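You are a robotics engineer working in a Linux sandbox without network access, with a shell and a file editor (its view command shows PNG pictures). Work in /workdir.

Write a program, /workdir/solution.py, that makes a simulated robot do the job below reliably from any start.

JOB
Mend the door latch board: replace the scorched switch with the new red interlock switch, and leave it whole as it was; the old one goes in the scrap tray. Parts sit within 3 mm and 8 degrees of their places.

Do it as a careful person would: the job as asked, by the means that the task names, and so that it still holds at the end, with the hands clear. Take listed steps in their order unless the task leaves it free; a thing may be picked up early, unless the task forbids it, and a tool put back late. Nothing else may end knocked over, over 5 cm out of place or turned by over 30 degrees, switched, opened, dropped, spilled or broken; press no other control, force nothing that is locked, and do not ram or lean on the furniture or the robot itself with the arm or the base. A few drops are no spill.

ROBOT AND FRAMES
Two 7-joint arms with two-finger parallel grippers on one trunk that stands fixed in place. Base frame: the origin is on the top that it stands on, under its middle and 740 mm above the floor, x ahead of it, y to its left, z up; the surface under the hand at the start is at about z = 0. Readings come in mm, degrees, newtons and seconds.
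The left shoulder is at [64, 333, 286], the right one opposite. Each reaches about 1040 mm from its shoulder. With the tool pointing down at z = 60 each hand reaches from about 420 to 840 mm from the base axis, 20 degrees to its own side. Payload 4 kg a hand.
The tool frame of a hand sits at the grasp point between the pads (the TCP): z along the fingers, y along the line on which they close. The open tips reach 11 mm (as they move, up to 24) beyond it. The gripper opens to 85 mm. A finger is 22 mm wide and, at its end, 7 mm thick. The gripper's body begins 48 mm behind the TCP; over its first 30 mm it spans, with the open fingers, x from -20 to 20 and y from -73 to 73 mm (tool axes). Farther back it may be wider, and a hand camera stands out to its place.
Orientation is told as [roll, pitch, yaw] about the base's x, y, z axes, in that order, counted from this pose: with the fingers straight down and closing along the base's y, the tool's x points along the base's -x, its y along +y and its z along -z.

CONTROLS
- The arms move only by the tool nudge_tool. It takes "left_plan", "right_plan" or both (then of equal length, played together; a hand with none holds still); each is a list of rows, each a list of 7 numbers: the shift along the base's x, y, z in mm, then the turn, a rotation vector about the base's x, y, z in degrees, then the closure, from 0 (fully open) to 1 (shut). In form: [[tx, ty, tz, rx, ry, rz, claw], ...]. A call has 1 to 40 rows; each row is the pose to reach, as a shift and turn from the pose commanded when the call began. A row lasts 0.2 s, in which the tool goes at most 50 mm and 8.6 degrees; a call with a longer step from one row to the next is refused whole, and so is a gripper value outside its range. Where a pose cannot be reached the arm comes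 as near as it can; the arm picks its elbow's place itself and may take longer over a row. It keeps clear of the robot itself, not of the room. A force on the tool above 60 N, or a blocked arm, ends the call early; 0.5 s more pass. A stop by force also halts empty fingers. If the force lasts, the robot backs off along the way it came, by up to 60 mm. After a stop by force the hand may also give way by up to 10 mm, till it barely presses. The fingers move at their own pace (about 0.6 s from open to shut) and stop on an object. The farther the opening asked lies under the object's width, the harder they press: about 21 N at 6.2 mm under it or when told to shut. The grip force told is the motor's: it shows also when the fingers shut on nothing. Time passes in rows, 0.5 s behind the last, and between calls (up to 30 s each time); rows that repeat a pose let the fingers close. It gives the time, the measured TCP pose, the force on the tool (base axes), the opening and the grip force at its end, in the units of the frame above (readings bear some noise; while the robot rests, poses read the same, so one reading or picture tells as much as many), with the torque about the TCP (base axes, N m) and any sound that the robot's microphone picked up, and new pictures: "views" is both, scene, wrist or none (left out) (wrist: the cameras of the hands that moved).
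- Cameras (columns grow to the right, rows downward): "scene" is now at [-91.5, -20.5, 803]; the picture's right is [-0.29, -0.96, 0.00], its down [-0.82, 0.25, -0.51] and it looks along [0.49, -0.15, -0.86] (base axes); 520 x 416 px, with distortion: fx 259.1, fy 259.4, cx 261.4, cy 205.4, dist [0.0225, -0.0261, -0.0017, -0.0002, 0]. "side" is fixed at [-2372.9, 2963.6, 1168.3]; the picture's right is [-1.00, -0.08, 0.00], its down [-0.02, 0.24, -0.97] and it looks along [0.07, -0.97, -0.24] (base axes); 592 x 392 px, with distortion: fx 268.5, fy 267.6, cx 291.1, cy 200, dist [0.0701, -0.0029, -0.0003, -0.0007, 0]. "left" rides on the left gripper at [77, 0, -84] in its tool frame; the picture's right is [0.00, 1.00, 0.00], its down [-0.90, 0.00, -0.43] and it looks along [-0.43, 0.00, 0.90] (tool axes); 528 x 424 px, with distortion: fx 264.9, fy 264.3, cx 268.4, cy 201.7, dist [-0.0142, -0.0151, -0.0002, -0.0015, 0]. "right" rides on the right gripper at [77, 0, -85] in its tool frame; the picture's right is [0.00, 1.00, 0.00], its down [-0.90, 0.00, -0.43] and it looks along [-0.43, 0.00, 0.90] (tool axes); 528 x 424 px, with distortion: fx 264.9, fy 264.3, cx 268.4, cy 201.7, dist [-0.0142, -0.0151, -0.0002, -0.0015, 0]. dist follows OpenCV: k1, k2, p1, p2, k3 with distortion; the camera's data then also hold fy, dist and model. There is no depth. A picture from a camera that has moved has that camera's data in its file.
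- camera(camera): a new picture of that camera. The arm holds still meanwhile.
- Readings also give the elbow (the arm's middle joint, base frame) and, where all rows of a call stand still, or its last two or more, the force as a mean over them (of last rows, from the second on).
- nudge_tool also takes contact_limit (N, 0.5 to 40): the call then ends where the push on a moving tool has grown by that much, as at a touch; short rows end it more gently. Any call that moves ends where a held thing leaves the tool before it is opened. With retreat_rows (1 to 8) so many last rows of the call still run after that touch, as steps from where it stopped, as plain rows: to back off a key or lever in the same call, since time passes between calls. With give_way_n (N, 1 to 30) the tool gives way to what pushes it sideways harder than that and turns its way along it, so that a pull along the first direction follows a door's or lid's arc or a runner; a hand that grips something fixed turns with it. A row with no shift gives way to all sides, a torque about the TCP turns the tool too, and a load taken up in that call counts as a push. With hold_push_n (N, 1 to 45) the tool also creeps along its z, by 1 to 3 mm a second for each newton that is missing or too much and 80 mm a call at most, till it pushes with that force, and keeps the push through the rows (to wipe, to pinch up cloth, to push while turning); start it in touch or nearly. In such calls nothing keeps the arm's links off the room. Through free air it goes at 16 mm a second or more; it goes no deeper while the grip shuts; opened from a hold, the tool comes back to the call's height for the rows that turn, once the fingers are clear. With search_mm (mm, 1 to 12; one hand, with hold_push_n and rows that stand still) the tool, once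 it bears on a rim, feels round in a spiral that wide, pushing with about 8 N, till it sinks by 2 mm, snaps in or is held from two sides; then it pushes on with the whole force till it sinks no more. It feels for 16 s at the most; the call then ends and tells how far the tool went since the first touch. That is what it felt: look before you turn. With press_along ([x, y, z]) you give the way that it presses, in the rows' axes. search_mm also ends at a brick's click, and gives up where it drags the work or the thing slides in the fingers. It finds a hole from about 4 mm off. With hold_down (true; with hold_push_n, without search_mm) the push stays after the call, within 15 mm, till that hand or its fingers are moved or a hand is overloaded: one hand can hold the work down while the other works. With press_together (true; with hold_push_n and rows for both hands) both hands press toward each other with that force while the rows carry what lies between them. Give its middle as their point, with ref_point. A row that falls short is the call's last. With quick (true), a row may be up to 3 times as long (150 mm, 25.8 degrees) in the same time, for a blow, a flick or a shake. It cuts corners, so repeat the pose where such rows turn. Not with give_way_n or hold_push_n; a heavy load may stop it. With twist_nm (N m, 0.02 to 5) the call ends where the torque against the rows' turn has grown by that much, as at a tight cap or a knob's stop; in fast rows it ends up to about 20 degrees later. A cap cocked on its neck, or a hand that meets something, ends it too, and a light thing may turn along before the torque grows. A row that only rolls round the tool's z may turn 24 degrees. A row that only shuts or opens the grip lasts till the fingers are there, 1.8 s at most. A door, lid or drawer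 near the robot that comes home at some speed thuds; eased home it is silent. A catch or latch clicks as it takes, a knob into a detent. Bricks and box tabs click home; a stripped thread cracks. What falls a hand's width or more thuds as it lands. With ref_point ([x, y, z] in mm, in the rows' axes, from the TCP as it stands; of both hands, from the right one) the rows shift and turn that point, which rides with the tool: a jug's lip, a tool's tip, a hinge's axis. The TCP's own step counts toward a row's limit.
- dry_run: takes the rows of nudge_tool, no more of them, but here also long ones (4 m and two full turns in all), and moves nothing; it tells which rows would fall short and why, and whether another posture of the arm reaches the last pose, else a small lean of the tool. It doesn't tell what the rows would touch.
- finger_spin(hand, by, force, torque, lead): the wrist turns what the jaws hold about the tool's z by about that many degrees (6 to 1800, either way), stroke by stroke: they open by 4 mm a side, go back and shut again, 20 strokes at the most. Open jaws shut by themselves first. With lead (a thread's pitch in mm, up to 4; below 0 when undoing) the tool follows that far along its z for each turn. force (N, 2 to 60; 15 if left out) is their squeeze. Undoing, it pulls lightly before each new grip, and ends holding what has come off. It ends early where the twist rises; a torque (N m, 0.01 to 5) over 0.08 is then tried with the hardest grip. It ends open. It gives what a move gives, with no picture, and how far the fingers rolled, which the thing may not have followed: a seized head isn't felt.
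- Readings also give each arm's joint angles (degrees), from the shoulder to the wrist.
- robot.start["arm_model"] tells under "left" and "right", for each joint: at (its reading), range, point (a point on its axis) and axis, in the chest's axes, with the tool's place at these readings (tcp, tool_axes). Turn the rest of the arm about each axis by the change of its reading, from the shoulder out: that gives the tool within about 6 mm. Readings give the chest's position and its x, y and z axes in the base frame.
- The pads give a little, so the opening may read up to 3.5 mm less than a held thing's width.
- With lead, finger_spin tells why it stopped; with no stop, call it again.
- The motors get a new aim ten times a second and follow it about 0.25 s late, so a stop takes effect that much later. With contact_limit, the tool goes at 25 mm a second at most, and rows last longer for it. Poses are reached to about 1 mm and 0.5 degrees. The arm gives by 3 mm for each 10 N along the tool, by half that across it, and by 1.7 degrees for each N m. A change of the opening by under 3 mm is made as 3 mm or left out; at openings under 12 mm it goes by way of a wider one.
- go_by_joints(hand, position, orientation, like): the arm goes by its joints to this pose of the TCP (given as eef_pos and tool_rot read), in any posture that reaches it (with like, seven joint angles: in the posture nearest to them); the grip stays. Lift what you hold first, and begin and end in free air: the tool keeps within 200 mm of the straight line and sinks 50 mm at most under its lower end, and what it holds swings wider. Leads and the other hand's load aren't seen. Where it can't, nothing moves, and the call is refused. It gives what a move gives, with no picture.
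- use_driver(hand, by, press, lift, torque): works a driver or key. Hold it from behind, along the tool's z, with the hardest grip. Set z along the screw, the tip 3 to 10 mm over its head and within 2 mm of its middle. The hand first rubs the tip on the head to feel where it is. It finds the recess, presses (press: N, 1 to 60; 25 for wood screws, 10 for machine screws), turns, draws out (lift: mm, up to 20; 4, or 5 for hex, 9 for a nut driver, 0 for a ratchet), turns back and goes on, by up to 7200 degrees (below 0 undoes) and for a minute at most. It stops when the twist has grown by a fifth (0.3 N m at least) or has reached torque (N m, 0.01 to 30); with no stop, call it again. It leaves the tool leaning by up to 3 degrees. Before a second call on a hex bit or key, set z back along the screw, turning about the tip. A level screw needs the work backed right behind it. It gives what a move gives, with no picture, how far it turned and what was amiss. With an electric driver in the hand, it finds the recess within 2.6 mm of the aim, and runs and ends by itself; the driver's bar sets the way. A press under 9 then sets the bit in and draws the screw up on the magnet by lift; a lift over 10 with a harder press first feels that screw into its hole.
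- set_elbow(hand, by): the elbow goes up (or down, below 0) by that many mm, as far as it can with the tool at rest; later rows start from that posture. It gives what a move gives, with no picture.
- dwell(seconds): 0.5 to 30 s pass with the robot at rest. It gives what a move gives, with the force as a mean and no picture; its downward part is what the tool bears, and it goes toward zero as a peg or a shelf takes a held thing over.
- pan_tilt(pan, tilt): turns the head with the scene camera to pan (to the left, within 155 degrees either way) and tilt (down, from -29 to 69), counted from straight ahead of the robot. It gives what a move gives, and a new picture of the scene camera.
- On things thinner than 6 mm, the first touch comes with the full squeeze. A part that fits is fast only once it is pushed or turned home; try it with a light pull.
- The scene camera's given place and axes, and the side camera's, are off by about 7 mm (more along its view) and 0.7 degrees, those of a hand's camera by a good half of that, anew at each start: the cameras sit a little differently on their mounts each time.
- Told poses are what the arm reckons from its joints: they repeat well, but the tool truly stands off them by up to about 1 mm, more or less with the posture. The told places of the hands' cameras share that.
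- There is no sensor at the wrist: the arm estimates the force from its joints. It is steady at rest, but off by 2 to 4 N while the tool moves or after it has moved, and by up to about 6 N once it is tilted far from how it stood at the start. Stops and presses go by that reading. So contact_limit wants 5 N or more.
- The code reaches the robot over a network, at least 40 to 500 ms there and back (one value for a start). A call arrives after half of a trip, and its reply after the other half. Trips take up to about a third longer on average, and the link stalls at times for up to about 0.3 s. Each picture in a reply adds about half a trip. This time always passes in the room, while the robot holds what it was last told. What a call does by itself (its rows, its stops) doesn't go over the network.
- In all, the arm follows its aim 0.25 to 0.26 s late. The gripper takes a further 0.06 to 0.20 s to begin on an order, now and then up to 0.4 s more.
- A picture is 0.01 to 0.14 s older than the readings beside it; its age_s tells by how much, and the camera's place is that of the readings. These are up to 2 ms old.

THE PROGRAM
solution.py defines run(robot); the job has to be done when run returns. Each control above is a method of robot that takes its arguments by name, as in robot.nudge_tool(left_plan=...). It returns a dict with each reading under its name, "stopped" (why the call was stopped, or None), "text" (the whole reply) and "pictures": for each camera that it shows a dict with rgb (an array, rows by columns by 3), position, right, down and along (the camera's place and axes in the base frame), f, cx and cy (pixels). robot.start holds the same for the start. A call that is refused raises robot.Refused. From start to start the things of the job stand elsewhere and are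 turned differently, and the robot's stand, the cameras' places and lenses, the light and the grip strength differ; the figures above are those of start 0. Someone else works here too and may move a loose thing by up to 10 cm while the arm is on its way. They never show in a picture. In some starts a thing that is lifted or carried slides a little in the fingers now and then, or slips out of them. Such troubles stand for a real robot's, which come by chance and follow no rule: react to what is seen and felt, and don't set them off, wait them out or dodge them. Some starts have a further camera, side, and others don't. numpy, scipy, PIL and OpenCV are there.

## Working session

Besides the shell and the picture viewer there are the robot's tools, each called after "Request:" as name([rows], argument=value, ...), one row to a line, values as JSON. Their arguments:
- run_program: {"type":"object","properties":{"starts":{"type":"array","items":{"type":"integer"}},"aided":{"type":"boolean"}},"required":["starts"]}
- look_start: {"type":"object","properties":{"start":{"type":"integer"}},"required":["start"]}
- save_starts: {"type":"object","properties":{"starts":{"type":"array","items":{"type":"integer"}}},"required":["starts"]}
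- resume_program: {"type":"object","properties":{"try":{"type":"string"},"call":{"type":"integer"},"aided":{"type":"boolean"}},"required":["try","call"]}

Start 0 reads:
time: 0.0
left_eef_pos: [374.8, -36.5, 349.6]
left_tool_rot: [0.0, 0.0, 0.0]
left_contact_force: [0.0, 0.0, 0.0]
left_moment: [0.0, 0.0, 0.0]
left_opening: 85.3
left_gripper_force: 0.0
left_joint angles: [51.9, 23.6, 4.4, 68.7, -1.8, 87.8, 132.3]
left_elbow: [167.9, 201.1, 670.9]
right_eef_pos: [411.8, -431.4, 335.8]
right_tool_rot: [0.1, 0.1, 0.0]
right_contact_force: [0.0, 0.0, 0.0]
right_moment: [0.0, 0.0, 0.0]
right_opening: 85.3
right_gripper_force: 0.2
right_joint angles: [46.0, 21.3, 87.0, 94.3, -21.3, 85.0, -137.2]
right_elbow: [178.8, -224.1, 676.1]
chest position: [0.1, 0.1, 285.9]
chest axes: [[1.0, 0.0002, 0.0], [-0.0002, 1.0, 0.0], [0.0, 0.0, 1.0]]
head pan, tilt: [-16.6, 59.4]
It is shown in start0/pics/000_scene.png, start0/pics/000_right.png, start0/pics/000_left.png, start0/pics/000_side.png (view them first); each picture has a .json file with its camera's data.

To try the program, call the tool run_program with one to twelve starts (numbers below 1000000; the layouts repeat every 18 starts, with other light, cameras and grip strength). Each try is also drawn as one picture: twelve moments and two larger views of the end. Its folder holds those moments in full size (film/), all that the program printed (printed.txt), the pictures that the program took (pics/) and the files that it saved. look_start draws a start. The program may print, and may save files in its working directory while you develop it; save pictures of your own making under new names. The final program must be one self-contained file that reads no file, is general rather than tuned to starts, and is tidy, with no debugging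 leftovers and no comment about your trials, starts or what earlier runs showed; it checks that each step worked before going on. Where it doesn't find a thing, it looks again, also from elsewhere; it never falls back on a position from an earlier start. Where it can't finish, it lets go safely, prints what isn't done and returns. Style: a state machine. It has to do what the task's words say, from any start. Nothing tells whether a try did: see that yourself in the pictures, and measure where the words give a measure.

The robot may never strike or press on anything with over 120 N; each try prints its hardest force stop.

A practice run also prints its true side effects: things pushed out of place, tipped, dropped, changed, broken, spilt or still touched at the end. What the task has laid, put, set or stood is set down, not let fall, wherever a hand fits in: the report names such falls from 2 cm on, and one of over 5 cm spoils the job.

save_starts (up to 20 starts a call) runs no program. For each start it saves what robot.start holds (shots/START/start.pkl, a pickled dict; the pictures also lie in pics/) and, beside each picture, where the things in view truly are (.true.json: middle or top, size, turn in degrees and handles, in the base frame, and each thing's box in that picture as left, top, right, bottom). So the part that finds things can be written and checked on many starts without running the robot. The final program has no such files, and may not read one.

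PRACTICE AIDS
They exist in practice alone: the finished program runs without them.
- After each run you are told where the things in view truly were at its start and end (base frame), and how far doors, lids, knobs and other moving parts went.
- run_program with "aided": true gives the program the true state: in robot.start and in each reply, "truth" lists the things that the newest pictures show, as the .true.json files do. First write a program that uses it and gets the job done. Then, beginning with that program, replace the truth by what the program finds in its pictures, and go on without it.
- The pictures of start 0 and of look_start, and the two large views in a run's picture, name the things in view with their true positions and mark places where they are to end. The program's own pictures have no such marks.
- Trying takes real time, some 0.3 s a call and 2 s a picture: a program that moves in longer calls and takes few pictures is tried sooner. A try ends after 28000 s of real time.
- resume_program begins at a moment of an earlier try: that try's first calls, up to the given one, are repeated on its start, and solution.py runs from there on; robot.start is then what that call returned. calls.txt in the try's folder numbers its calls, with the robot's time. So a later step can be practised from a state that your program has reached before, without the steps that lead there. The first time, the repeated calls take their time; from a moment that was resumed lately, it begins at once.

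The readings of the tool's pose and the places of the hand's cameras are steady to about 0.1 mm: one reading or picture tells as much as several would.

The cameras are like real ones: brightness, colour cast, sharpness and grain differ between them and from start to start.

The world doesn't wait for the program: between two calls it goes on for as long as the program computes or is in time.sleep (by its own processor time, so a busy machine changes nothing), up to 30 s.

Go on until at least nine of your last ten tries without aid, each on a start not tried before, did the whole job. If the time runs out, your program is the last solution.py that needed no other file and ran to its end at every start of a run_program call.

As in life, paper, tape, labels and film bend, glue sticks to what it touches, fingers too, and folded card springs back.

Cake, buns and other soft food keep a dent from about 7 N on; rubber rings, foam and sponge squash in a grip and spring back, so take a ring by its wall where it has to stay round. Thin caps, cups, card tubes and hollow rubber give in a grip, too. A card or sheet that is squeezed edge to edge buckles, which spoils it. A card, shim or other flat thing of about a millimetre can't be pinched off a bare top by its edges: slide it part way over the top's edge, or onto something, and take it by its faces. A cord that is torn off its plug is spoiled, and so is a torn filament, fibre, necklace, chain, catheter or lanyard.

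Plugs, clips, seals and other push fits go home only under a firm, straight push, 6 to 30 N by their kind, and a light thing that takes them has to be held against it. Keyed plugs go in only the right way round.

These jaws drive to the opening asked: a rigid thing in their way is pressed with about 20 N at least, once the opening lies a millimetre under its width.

```bash
cd /workdir && ls -laR . | head -50 && cat start0/pics/*.json | head -150; nproc; python3 -V; pip list 2>/dev/null | head -50
```

```text
.:
total 16
drwxr-xr-x  4 agent agent 4096 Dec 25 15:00 .
drwxr-xr-x 22 root  root  4096 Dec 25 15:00 ..
drwxr-xr-x  2 agent agent 4096 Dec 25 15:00 pics
drwxr-xr-x  3 agent agent 4096 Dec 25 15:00 start0

./pics:
total 8
drwxr-xr-x 2 agent agent 4096 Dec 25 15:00 .
drwxr-xr-x 4 agent agent 4096 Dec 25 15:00 ..

./start0:
total 12
drwxr-xr-x 3 agent agent 4096 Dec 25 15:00 .
drwxr-xr-x 4 agent agent 4096 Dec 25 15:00 ..
drwxr-xr-x 2 agent agent 4096 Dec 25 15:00 pics

./start0/pics:
total 1304
drwxr-xr-x 2 agent agent   4096 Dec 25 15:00 .
drwxr-xr-x 3 agent agent   4096 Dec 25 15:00 ..
-rw-r--r-- 1 agent agent    275 Jan  1  1970 000_left.json
-rw-r--r-- 1 agent agent 306654 Jan  1  1970 000_left.png
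-rw-r--r-- 1 agent agent    269 Jan  1  1970 000_right.json
-rw-r--r-- 1 agent agent 330753 Jan  1  1970 000_right.png
-rw-r--r-- 1 agent agent    275 Jan  1  1970 000_scene.json
-rw-r--r-- 1 agent agent 298709 Jan  1  1970 000_scene.png
-rw-r--r-- 1 agent agent    280 Jan  1  1970 000_side.json
-rw-r--r-- 1 agent agent 369935 Jan  1  1970 000_side.png
{"position": [298.2, -36.4, 434.7], "right": [-0.0022, 1.0, -0.0014], "down": [0.9029, 0.0026, 0.4298], "along": [0.4298, -0.0003, -0.9029], "f": 264.9, "cx": 268.4, "cy": 201.7, "fy": 264.3, "dist": [-0.0142, -0.0151, -0.0002, -0.0015, 0], "model": "radial", "age_s": 0.023}{"position": [335.9, -431.9, 420.0], "right": [-0.0029, 1.0, 0.0], "down": [0.9038, 0.0027, 0.428], "along": [0.428, 0.0013, -0.9038], "f": 264.9, "cx": 268.4, "cy": 201.7, "fy": 264.3, "dist": [-0.0142, -0.0151, -0.0002, -0.0015, 0], "model": "radial", "age_s": 0.027}{"position": [-91.5, -20.5, 803.0], "right": [-0.2857, -0.9583, 0.0], "down": [-0.8249, 0.2459, -0.509], "along": [0.4877, -0.1454, -0.8608], "f": 259.1, "cx": 261.4, "cy": 205.4, "fy": 259.4, "dist": [0.0225, -0.0261, -0.0017, -0.0002, 0], "model": "radial", "age_s": 0.042}{"position": [-2372.9, 2963.6, 1168.3], "right": [-0.9972, -0.0751, 0.0], "down": [-0.0181, 0.2408, -0.9704], "along": [0.0729, -0.9677, -0.2414], "f": 268.5, "cx": 291.1, "cy": 200.0, "fy": 267.6, "dist": [0.0701, -0.0029, -0.0003, -0.0007, 0], "model": "radial", "age_s": 0.034}2
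Python 3.13.15
```

View /workdir/start0/pics/000_scene.png

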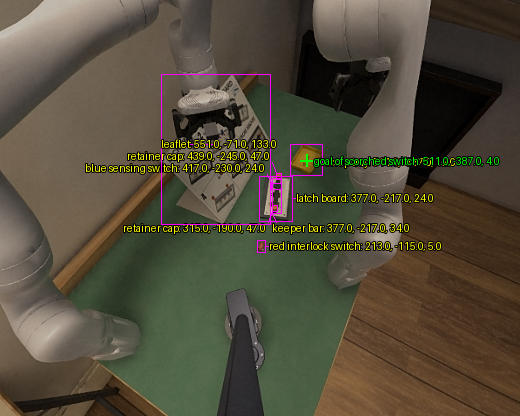

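View /workdir/start0/pics/000_right.png

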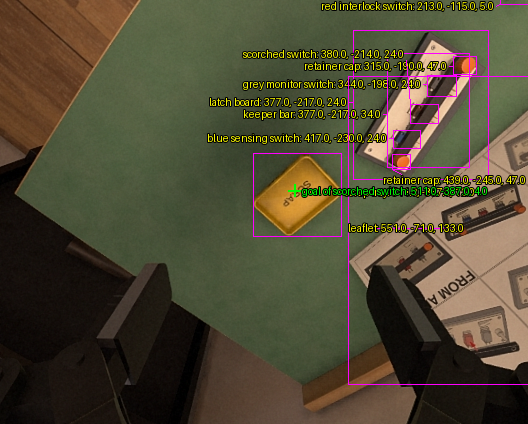

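View /workdir/start0/pics/000_left.png

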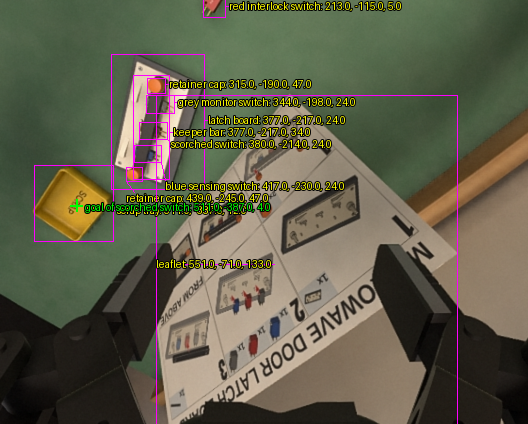

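View /workdir/start0/pics/000_side.png

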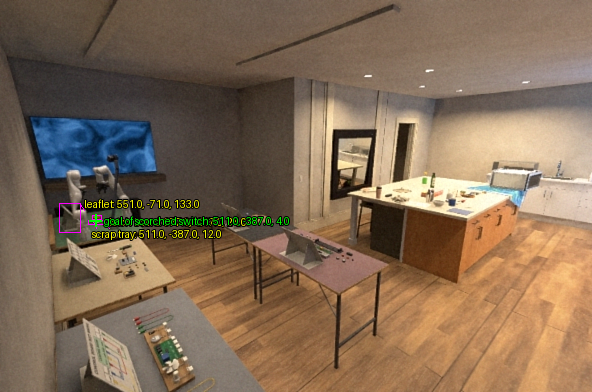

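Request:
save_starts(starts=[0,1,2,3,4,5,6,7,8,9,10,11,12,13,14,15,16,17])

```text
shots/0: start.pkl, pics/000_scene.true.json, pics/000_right.true.json, pics/000_left.true.json, pics/000_side.true.json
shots/1: start.pkl, pics/000_scene.true.json, pics/000_right.true.json, pics/000_left.true.json, pics/000_side.true.json
shots/2: start.pkl, pics/000_scene.true.json, pics/000_right.true.json, pics/000_left.true.json, pics/000_side.true.json
shots/3: start.pkl, pics/000_scene.true.json, pics/000_right.true.json, pics/000_left.true.json, pics/000_side.true.json
shots/4: start.pkl, pics/000_scene.true.json, pics/000_right.true.json, pics/000_left.true.json, pics/000_side.true.json
shots/5: start.pkl, pics/000_scene.true.json, pics/000_right.true.json, pics/000_left.true.json, pics/000_side.true.json
shots/6: start.pkl, pics/000_scene.true.json, pics/000_right.true.json, pics/000_left.true.json, pics/000_side.true.json
shots/7: start.pkl, pics/000_scene.true.json, pics/000_right.true.json, pics/000_left.true.json
shots/8: start.pkl, pics/000_scene.true.json, pics/000_right.true.json, pics/000_left.true.json, pics/000_side.true.json
shots/9: start.pkl, pics/000_scene.true.json, pics/000_right.true.json, pics/000_left.true.json
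shots/10: start.pkl, pics/000_scene.true.json, pics/000_right.true.json, pics/000_left.true.json
shots/11: start.pkl, pics/000_scene.true.json, pics/000_right.true.json, pics/000_left.true.json, pics/000_side.true.json
shots/12: start.pkl, pics/000_scene.true.json, pics/000_right.true.json, pics/000_left.true.json, pics/000_side.true.json
shots/13: start.pkl, pics/000_scene.true.json, pics/000_right.true.json, pics/000_left.true.json, pics/000_side.true.json
shots/14: start.pkl, pics/000_scene.true.json, pics/000_right.true.json, pics/000_left.true.json, pics/000_side.true.json
shots/15: start.pkl, pics/000_scene.true.json, pics/000_right.true.json, pics/000_left.true.json, pics/000_side.true.json
shots/16: start.pkl, pics/000_scene.true.json, pics/000_right.true.json, pics/000_left.true.json, pics/000_side.true.json
shots/17: start.pkl, pics/000_scene.true.json, pics/000_right.true.json, pics/000_left.true.json, pics/000_side.true.json
```

```bash
cd /workdir && ls shots/0 shots/0/pics; cat shots/0/pics/000_scene.true.json; echo; python3 -c "
import pickle
d=pickle.load(open('shots/0/start.pkl','rb'))
for k,v in d.items():
    if k=='pictures':
        for c,p in v.items(): print(c,{a:(b if a!='rgb' else b.shape) for a,b in p.items()})
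    else: print(k,repr(v))
"; python3 -c "
import numpy,scipy,cv2,PIL; print(numpy.__version__,scipy.__version__,cv2.__version__,PIL.__version__)
import matplotlib"
```

```text
shots/0:
pics
start.pkl

shots/0/pics:
000_left.json
000_left.png
000_left.true.json
000_right.json
000_right.png
000_right.true.json
000_scene.json
000_scene.png
000_scene.true.json
000_side.json
000_side.png
000_side.true.json
{"time_s": 0.0, "things": [{"name": "latch board", "centre": [377.0, -217.0, 24.0], "size": [180.0, 100.0, 48.0], "yaw": -24.0, "tilt": 0, "foot_top_z": [0.0, 48.0], "box": [259, 176, 292, 221]}, {"name": "grey monitor switch", "centre": [344.0, -198.0, 24.0], "size": [19.0, 36.0, 10.0], "yaw": -24.0, "tilt": 0, "foot_top_z": [19.0, 29.0]}, {"name": "red interlock switch", "centre": [213.0, -115.0, 5.0], "size": [19.0, 36.0, 10.0], "yaw": -129.0, "tilt": 0, "foot_top_z": [0.0, 10.0], "box": [257, 240, 265, 252]}, {"name": "blue sensing switch", "centre": [417.0, -230.0, 24.0], "size": [19.0, 36.0, 10.0], "yaw": -24.0, "tilt": 0, "foot_top_z": [19.0, 29.0], "box": [271, 183, 281, 189]}, {"name": "keeper bar", "centre": [377.0, -217.0, 34.0], "size": [158.0, 16.0, 10.0], "yaw": -24.0, "tilt": 0, "foot_top_z": [29.0, 39.0], "box": [272, 178, 281, 213]}, {"name": "retainer cap", "centre": [315.0, -190.0, 47.0], "size": [18.0, 18.0, 15.0], "yaw": -24.0, "tilt": 0, "foot_top_z": [40.0, 55.0], "box": [272, 205, 277, 211]}, {"name": "retainer cap", "centre": [439.0, -245.0, 47.0], "size": [18.0, 18.0, 15.0], "yaw": -24.0, "tilt": 0, "foot_top_z": [40.0, 55.0], "box": [276, 173, 281, 179]}, {"name": "scorched switch", "centre": [380.0, -214.0, 24.0], "size": [19.0, 36.0, 10.0], "yaw": -24.0, "tilt": 0, "foot_top_z": [19.0, 29.0]}, {"name": "scrap", "top": [511.0, -387.0, 4.0], "size":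 [114.0, 84.0], "yaw": -45.0}, {"name": "leaflet", "centre": [551.0, -71.0, 133.0], "size": [420.0, 193.0, 265.0], "yaw": -40.0, "tilt": 0, "foot_top_z": [0.0, 265.0], "box": [161, 74, 270, 224]}, {"name": "scrap tray", "centre": [511.0, -387.0, 12.0], "size": [120.0, 90.0, 24.0], "yaw": -45.0, "tilt": 0, "foot_top_z": [0.0, 24.0], "box": [290, 144, 322, 175]}]}
stopped None
text 'time: 0.0\nleft_eef_pos: [374.8, -36.5, 349.6]\nleft_tool_rot: [0.0, 0.0, 0.0]\nleft_contact_force: [0.0, 0.0, 0.0]\nleft_moment: [0.0, 0.0, 0.0]\nleft_opening: 85.3\nleft_gripper_force: 0.0\nleft_joint angles: [51.9, 23.6, 4.4, 68.7, -1.8, 87.8, 132.3]\nleft_elbow: [167.9, 201.1, 670.9]\nright_eef_pos: [411.8, -431.4, 335.8]\nright_tool_rot: [0.1, 0.1, 0.0]\nright_contact_force: [0.0, 0.0, 0.0]\nright_moment: [0.0, 0.0, 0.0]\nright_opening: 85.3\nright_gripper_force: 0.2\nright_joint angles: [46.0, 21.3, 87.0, 94.3, -21.3, 85.0, -137.2]\nright_elbow: [178.8, -224.1, 676.1]\nchest position: [0.1, 0.1, 285.9]\nchest axes: [[1.0, 0.0002, 0.0], [-0.0002, 1.0, 0.0], [0.0, 0.0, 1.0]]\nhead pan, tilt: [-16.6, 59.4]'
time 0.0
left_eef_pos [374.8, -36.5, 349.6]
left_tool_rot [0.0, 0.0, 0.0]
left_contact_force [0.0, 0.0, 0.0]
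left_moment [0.0, 0.0, 0.0]
left_opening 85.3
left_gripper_force 0.0
left_joint angles [51.9, 23.6, 4.4, 68.7, -1.8, 87.8, 132.3]
left_elbow [167.9, 201.1, 670.9]
right_eef_pos [411.8, -431.4, 335.8]
right_tool_rot [0.1, 0.1, 0.0]
right_contact_force [0.0, 0.0, 0.0]
right_moment [0.0, 0.0, 0.0]
right_opening 85.3
right_gripper_force 0.2
right_joint angles [46.0, 21.3, 87.0, 94.3, -21.3, 85.0, -137.2]
right_elbow [178.8, -224.1, 676.1]
chest position [0.1, 0.1, 285.9]
chest axes [[1.0, 0.0002, 0.0], [-0.0002, 1.0, 0.0], [0.0, 0.0, 1.0]]
head pan, tilt [-16.6, 59.4]
scene {'position': array([-91.5, -20.5, 803. ]), 'right': array([-0.2857, -0.9583,  0.    ]), 'down': array([-0.8249,  0.2459, -0.509 ]), 'along': array([ 0.4877, -0.1454, -0.8608]), 'f': 259.1, 'cx': 261.4, 'cy': 205.4, 'fy': 259.4, 'dist': array([ 0.0225, -0.0261, -0.0017, -0.0002,  0.    ]), 'model': 'radial', 'age_s': 0.042, 'rgb': (416, 520, 3)}
right {'position': array([ 335.9, -431.9,  420. ]), 'right': array([-0.0029,  1.    ,  0.    ]), 'down': array([0.9038, 0.0027, 0.428 ]), 'along': array([ 0.428 ,  0.0013, -0.9038]), 'f': 264.9, 'cx': 268.4, 'cy': 201.7, 'fy': 264.3, 'dist': array([-0.0142, -0.0151, -0.0002, -0.0015,  0.    ]), 'model': 'radial', 'age_s': 0.027, 'rgb': (424, 528, 3)}
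left {'position': array([298.2, -36.4, 434.7]), 'right': array([-0.0022,  1.    , -0.0014]), 'down': array([0.9029, 0.0026, 0.4298]), 'along': array([ 4.298e-01, -3.000e-04, -9.029e-01]), 'f': 264.9, 'cx': 268.4, 'cy': 201.7, 'fy': 264.3, 'dist': array([-0.0142, -0.0151, -0.0002, -0.0015,  0.    ]), 'model': 'radial', 'age_s': 0.023, 'rgb': (424, 528, 3)}
side {'position': array([-2372.9,  2963.6,  1168.3]), 'right': array([-0.9972, -0.0751,  0.    ]), 'down': array([-0.0181,  0.2408, -0.9704]), 'along': array([ 0.0729, -0.9677, -0.2414]), 'f': 268.5, 'cx': 291.1, 'cy': 200.0, 'fy': 267.6, 'dist': array([ 0.0701, -0.0029, -0.0003, -0.0007,  0.    ]), 'model': 'radial', 'age_s': 0.034, 'rgb': (392, 592, 3)}
arm_model {'left': {'at': [51.87, 23.6, 4.43, 68.66, -1.77, 87.8, 132.3], 'range': [[-175.0, 175.0], [-126.0, 126.0], [-175.0, 175.0], [2.0, 145.0], [-175.0, 175.0], [-117.0, 117.0], [-175.0, 175.0]], 'point': [[60.0, 330.0, -128.3], [64.2, 333.3, 0.0], [121.2, 271.0, 192.8], [168.5, 200.5, 385.4], [303.9, 42.1, 377.2], [374.9, -36.4, 373.2], [374.8, -36.5, 205.7]], 'axis': [[0.0, 0.0, -1.0], [0.7866, 0.6175, 0.0], [0.2472, -0.3149, 0.9164], [0.7405, 0.6714, 0.0309], [0.6721, -0.7395, -0.0383], [0.74, 0.6726, 0.0001], [0.0002, -0.0001, -1.0]], 'slides': [False, False, False, False, False, False, False], 'tcp': [374.9, -36.5, 63.7], 'tool_axes': [[-1.0, 0.0007, -0.0002], [0.0007, 1.0, -0.0001], [0.0002, -0.0001, -1.0]]}, 'right': {'at': [46.0, 21.31, 87.05, 94.33, -21.34, 85.03, -137.17], 'range': [[-175.0, 175.0], [-126.0, 126.0], [-175.0, 175.0], [2.0, 145.0], [-175.0, 175.0], [-117.0, 117.0], [-175.0, 175.0]], 'point': [[60.0, -330.0, -128.3], [63.9, -333.7, 0.0], [121.6, -283.2, 196.0], [178.5, -223.7, 389.7], [334.7, -360.3, 368.9], [412.2, -431.9, 359.4], [412.0,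 -431.6, 192.0]], 'axis': [[0.0, 0.0, 1.0], [-0.7194, 0.6946, 0.0], [-0.2524, -0.2614, -0.9316], [0.6092, 0.7051, -0.3629], [-0.7305, 0.677, 0.089], [0.6797, 0.7335, -0.0004], [0.002, -0.0013, 1.0]], 'slides': [False, False, False, False, False, False, False], 'tcp': [411.7, -431.4, 49.9], 'tool_axes': [[-1.0, -0.0001, 0.002], [-0.0001, 1.0, 0.0013], [-0.002, 0.0013, -1.0]]}}
2.3.5 1.16.1 4.12.0 12.3.0Traceback (most recent call last):
  File "<string>", line 3, in <module>
    import matplotlib
ModuleNotFoundError: No module named 'matplotlib'
```

```bash
cd /workdir && mkdir -p dev view && cat > dev/tab.py <<'E'
import json,pickle,glob,numpy as np
for s in range(18):
    th={}
    for f in glob.glob(f'shots/{s}/pics/*.true.json'):
        for t in json.load(open(f))['things']:
            k=t['name']
            if k=='retainer cap': k+=str(t['centre'])
            th[k]=t
    d=pickle.load(open(f'shots/{s}/start.pkl','rb'))
    print('==',s,'L',d['left_eef_pos'],d['left_tool_rot'],'R',d['right_eef_pos'],d['right_tool_rot'],d['head pan, tilt'],d['chest position'], d['left_opening'])
    b=th['latch board']; y=np.radians(b['yaw']); R=np.array([[np.cos(y),np.sin(y)],[-np.sin(y),np.cos(y)]])
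    for k,t in sorted(th.items()):
        c=np.array(t.get('centre',t.get('top')))
        print('   %-40s'%k,c,t['size'],t['yaw'],t.get('tilt'),'loc',np.round(R@(c[:2]-b['centre'][:2]),1), (t['yaw']-b['yaw']+180)%360-180)
E
python3 dev/tab.py
```

```text
== 0 L [374.8, -36.5, 349.6] [0.0, 0.0, 0.0] R [411.8, -431.4, 335.8] [0.1, 0.1, 0.0] [-16.6, 59.4] [0.1, 0.1, 285.9] 85.3
   blue sensing switch                      [ 417. -230.   24.] [19.0, 36.0, 10.0] -24.0 0 loc [41.8  4.4] 0.0
   grey monitor switch                      [ 344. -198.   24.] [19.0, 36.0, 10.0] -24.0 0 loc [-37.9   3.9] 0.0
   keeper bar                               [ 377. -217.   34.] [158.0, 16.0, 10.0] -24.0 0 loc [0. 0.] 0.0
   latch board                              [ 377. -217.   24.] [180.0, 100.0, 48.0] -24.0 0 loc [0. 0.] 0.0
   leaflet                                  [551. -71. 133.] [420.0, 193.0, 265.0] -40.0 0 loc [ 99.6 204.1] -16.0
   red interlock switch                     [ 213. -115.    5.] [19.0, 36.0, 10.0] -129.0 0 loc [-191.3   26.5] -105.0
   retainer cap[315.0, -190.0, 47.0]        [ 315. -190.   47.] [18.0, 18.0, 15.0] -24.0 0 loc [-67.6  -0.6] 0.0
   retainer cap[439.0, -245.0, 47.0]        [ 439. -245.   47.] [18.0, 18.0, 15.0] -24.0 0 loc [68.  -0.4] 0.0
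   scorched switch                          [ 380. -214.   24.] [19.0, 36.0, 10.0] -24.0 0 loc [1.5 4. ] 0.0
   scrap                                    [ 511. -387.    4.] [114.0, 84.0] -45.0 None loc [ 191.6 -100.8] -21.0
   scrap tray                               [ 511. -387.   12.] [120.0, 90.0, 24.0] -45.0 0 loc [ 191.6 -100.8] -21.0
== 1 L [521.4, 473.6, 266.5] [0.0, 0.0, 0.0] R [376.0, -7.3, 338.6] [0.0, 0.0, 0.0] [1.3, 68.9] [0.1, -0.1, 285.9] 85.1
   blue sensing switch                      [213. 103.  24.] [19.0, 36.0, 10.0] -115.0 0 loc [42.2  4.2] 0.0
   grey monitor switch                      [246. 176.  24.] [19.0, 36.0, 10.0] -115.0 0 loc [-37.9   3.3] 0.0
   keeper bar                               [227. 143.  34.] [158.0, 16.0, 10.0] -115.0 0 loc [0. 0.] 0.0
   latch board                              [227. 143.  24.] [180.0, 100.0, 48.0] -115.0 0 loc [0. 0.] 0.0
   leaflet                                  [428. 249. 133.] [420.0, 193.0, 265.0] -91.0 0 loc [-181.   137.4] 24.0
   red interlock switch                     [99. 27.  5.] [19.0, 36.0, 10.0] 154.0 0 loc [159.2 -67. ] -91.0
   retainer cap[198.0, 81.0, 47.0]          [198.  81.  47.] [18.0, 18.0, 15.0] -115.0 0 loc [68.4 -0.1] 0.0
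   retainer cap[255.0, 205.0, 47.0]         [255. 205.  47.] [18.0, 18.0, 15.0] -115.0 0 loc [-68.   -0.8] 0.0
   scorched switch                          [230. 140.  24.] [19.0, 36.0, 10.0] -115.0 0 loc [1.5 4. ] 0.0
   scrap                                    [ 187. -135.    4.] [114.0, 84.0] -90.0 None loc [268.9  81.2] 25.0
   scrap tray                               [ 187. -135.   12.] [120.0, 90.0, 24.0] -90.0 0 loc [268.9  81.2] 25.0Traceback (most recent call last):
  File "/workdir/dev/tab.py", line 10, in <module>
    print('==',s,'L',d['left_eef_pos'],d['left_tool_rot'],'R',d['right_eef_pos'],d['right_tool_rot'],d['head pan, tilt'],d['chest position'], d['left_opening'])
                                                                                                     ~^^^^^^^^^^^^^^^^^^
KeyError: 'head pan, tilt'
```

```bash
cd /workdir && cat > dev/mont.py <<'E'
import pickle,numpy as np,cv2
for cam in ['scene','left','right']:
  for part in range(2):
    ims=[]
    for s in range(part*9,part*9+9):
        d=pickle.load(open(f'shots/{s}/start.pkl','rb'))
        im=cv2.resize(d['pictures'][cam]['rgb'][:,:,::-1].copy(),(520,416))
        cv2.putText(im,str(s),(5,25),0,0.8,(0,255,255),2)
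        ims.append(im)
    cv2.imwrite(f'view/m_{cam}{part}.png',np.vstack([np.hstack(ims[i*3:i*3+3]) for i in range(3)]))
E
python3 dev/mont.py
```

```text
(no output)
```

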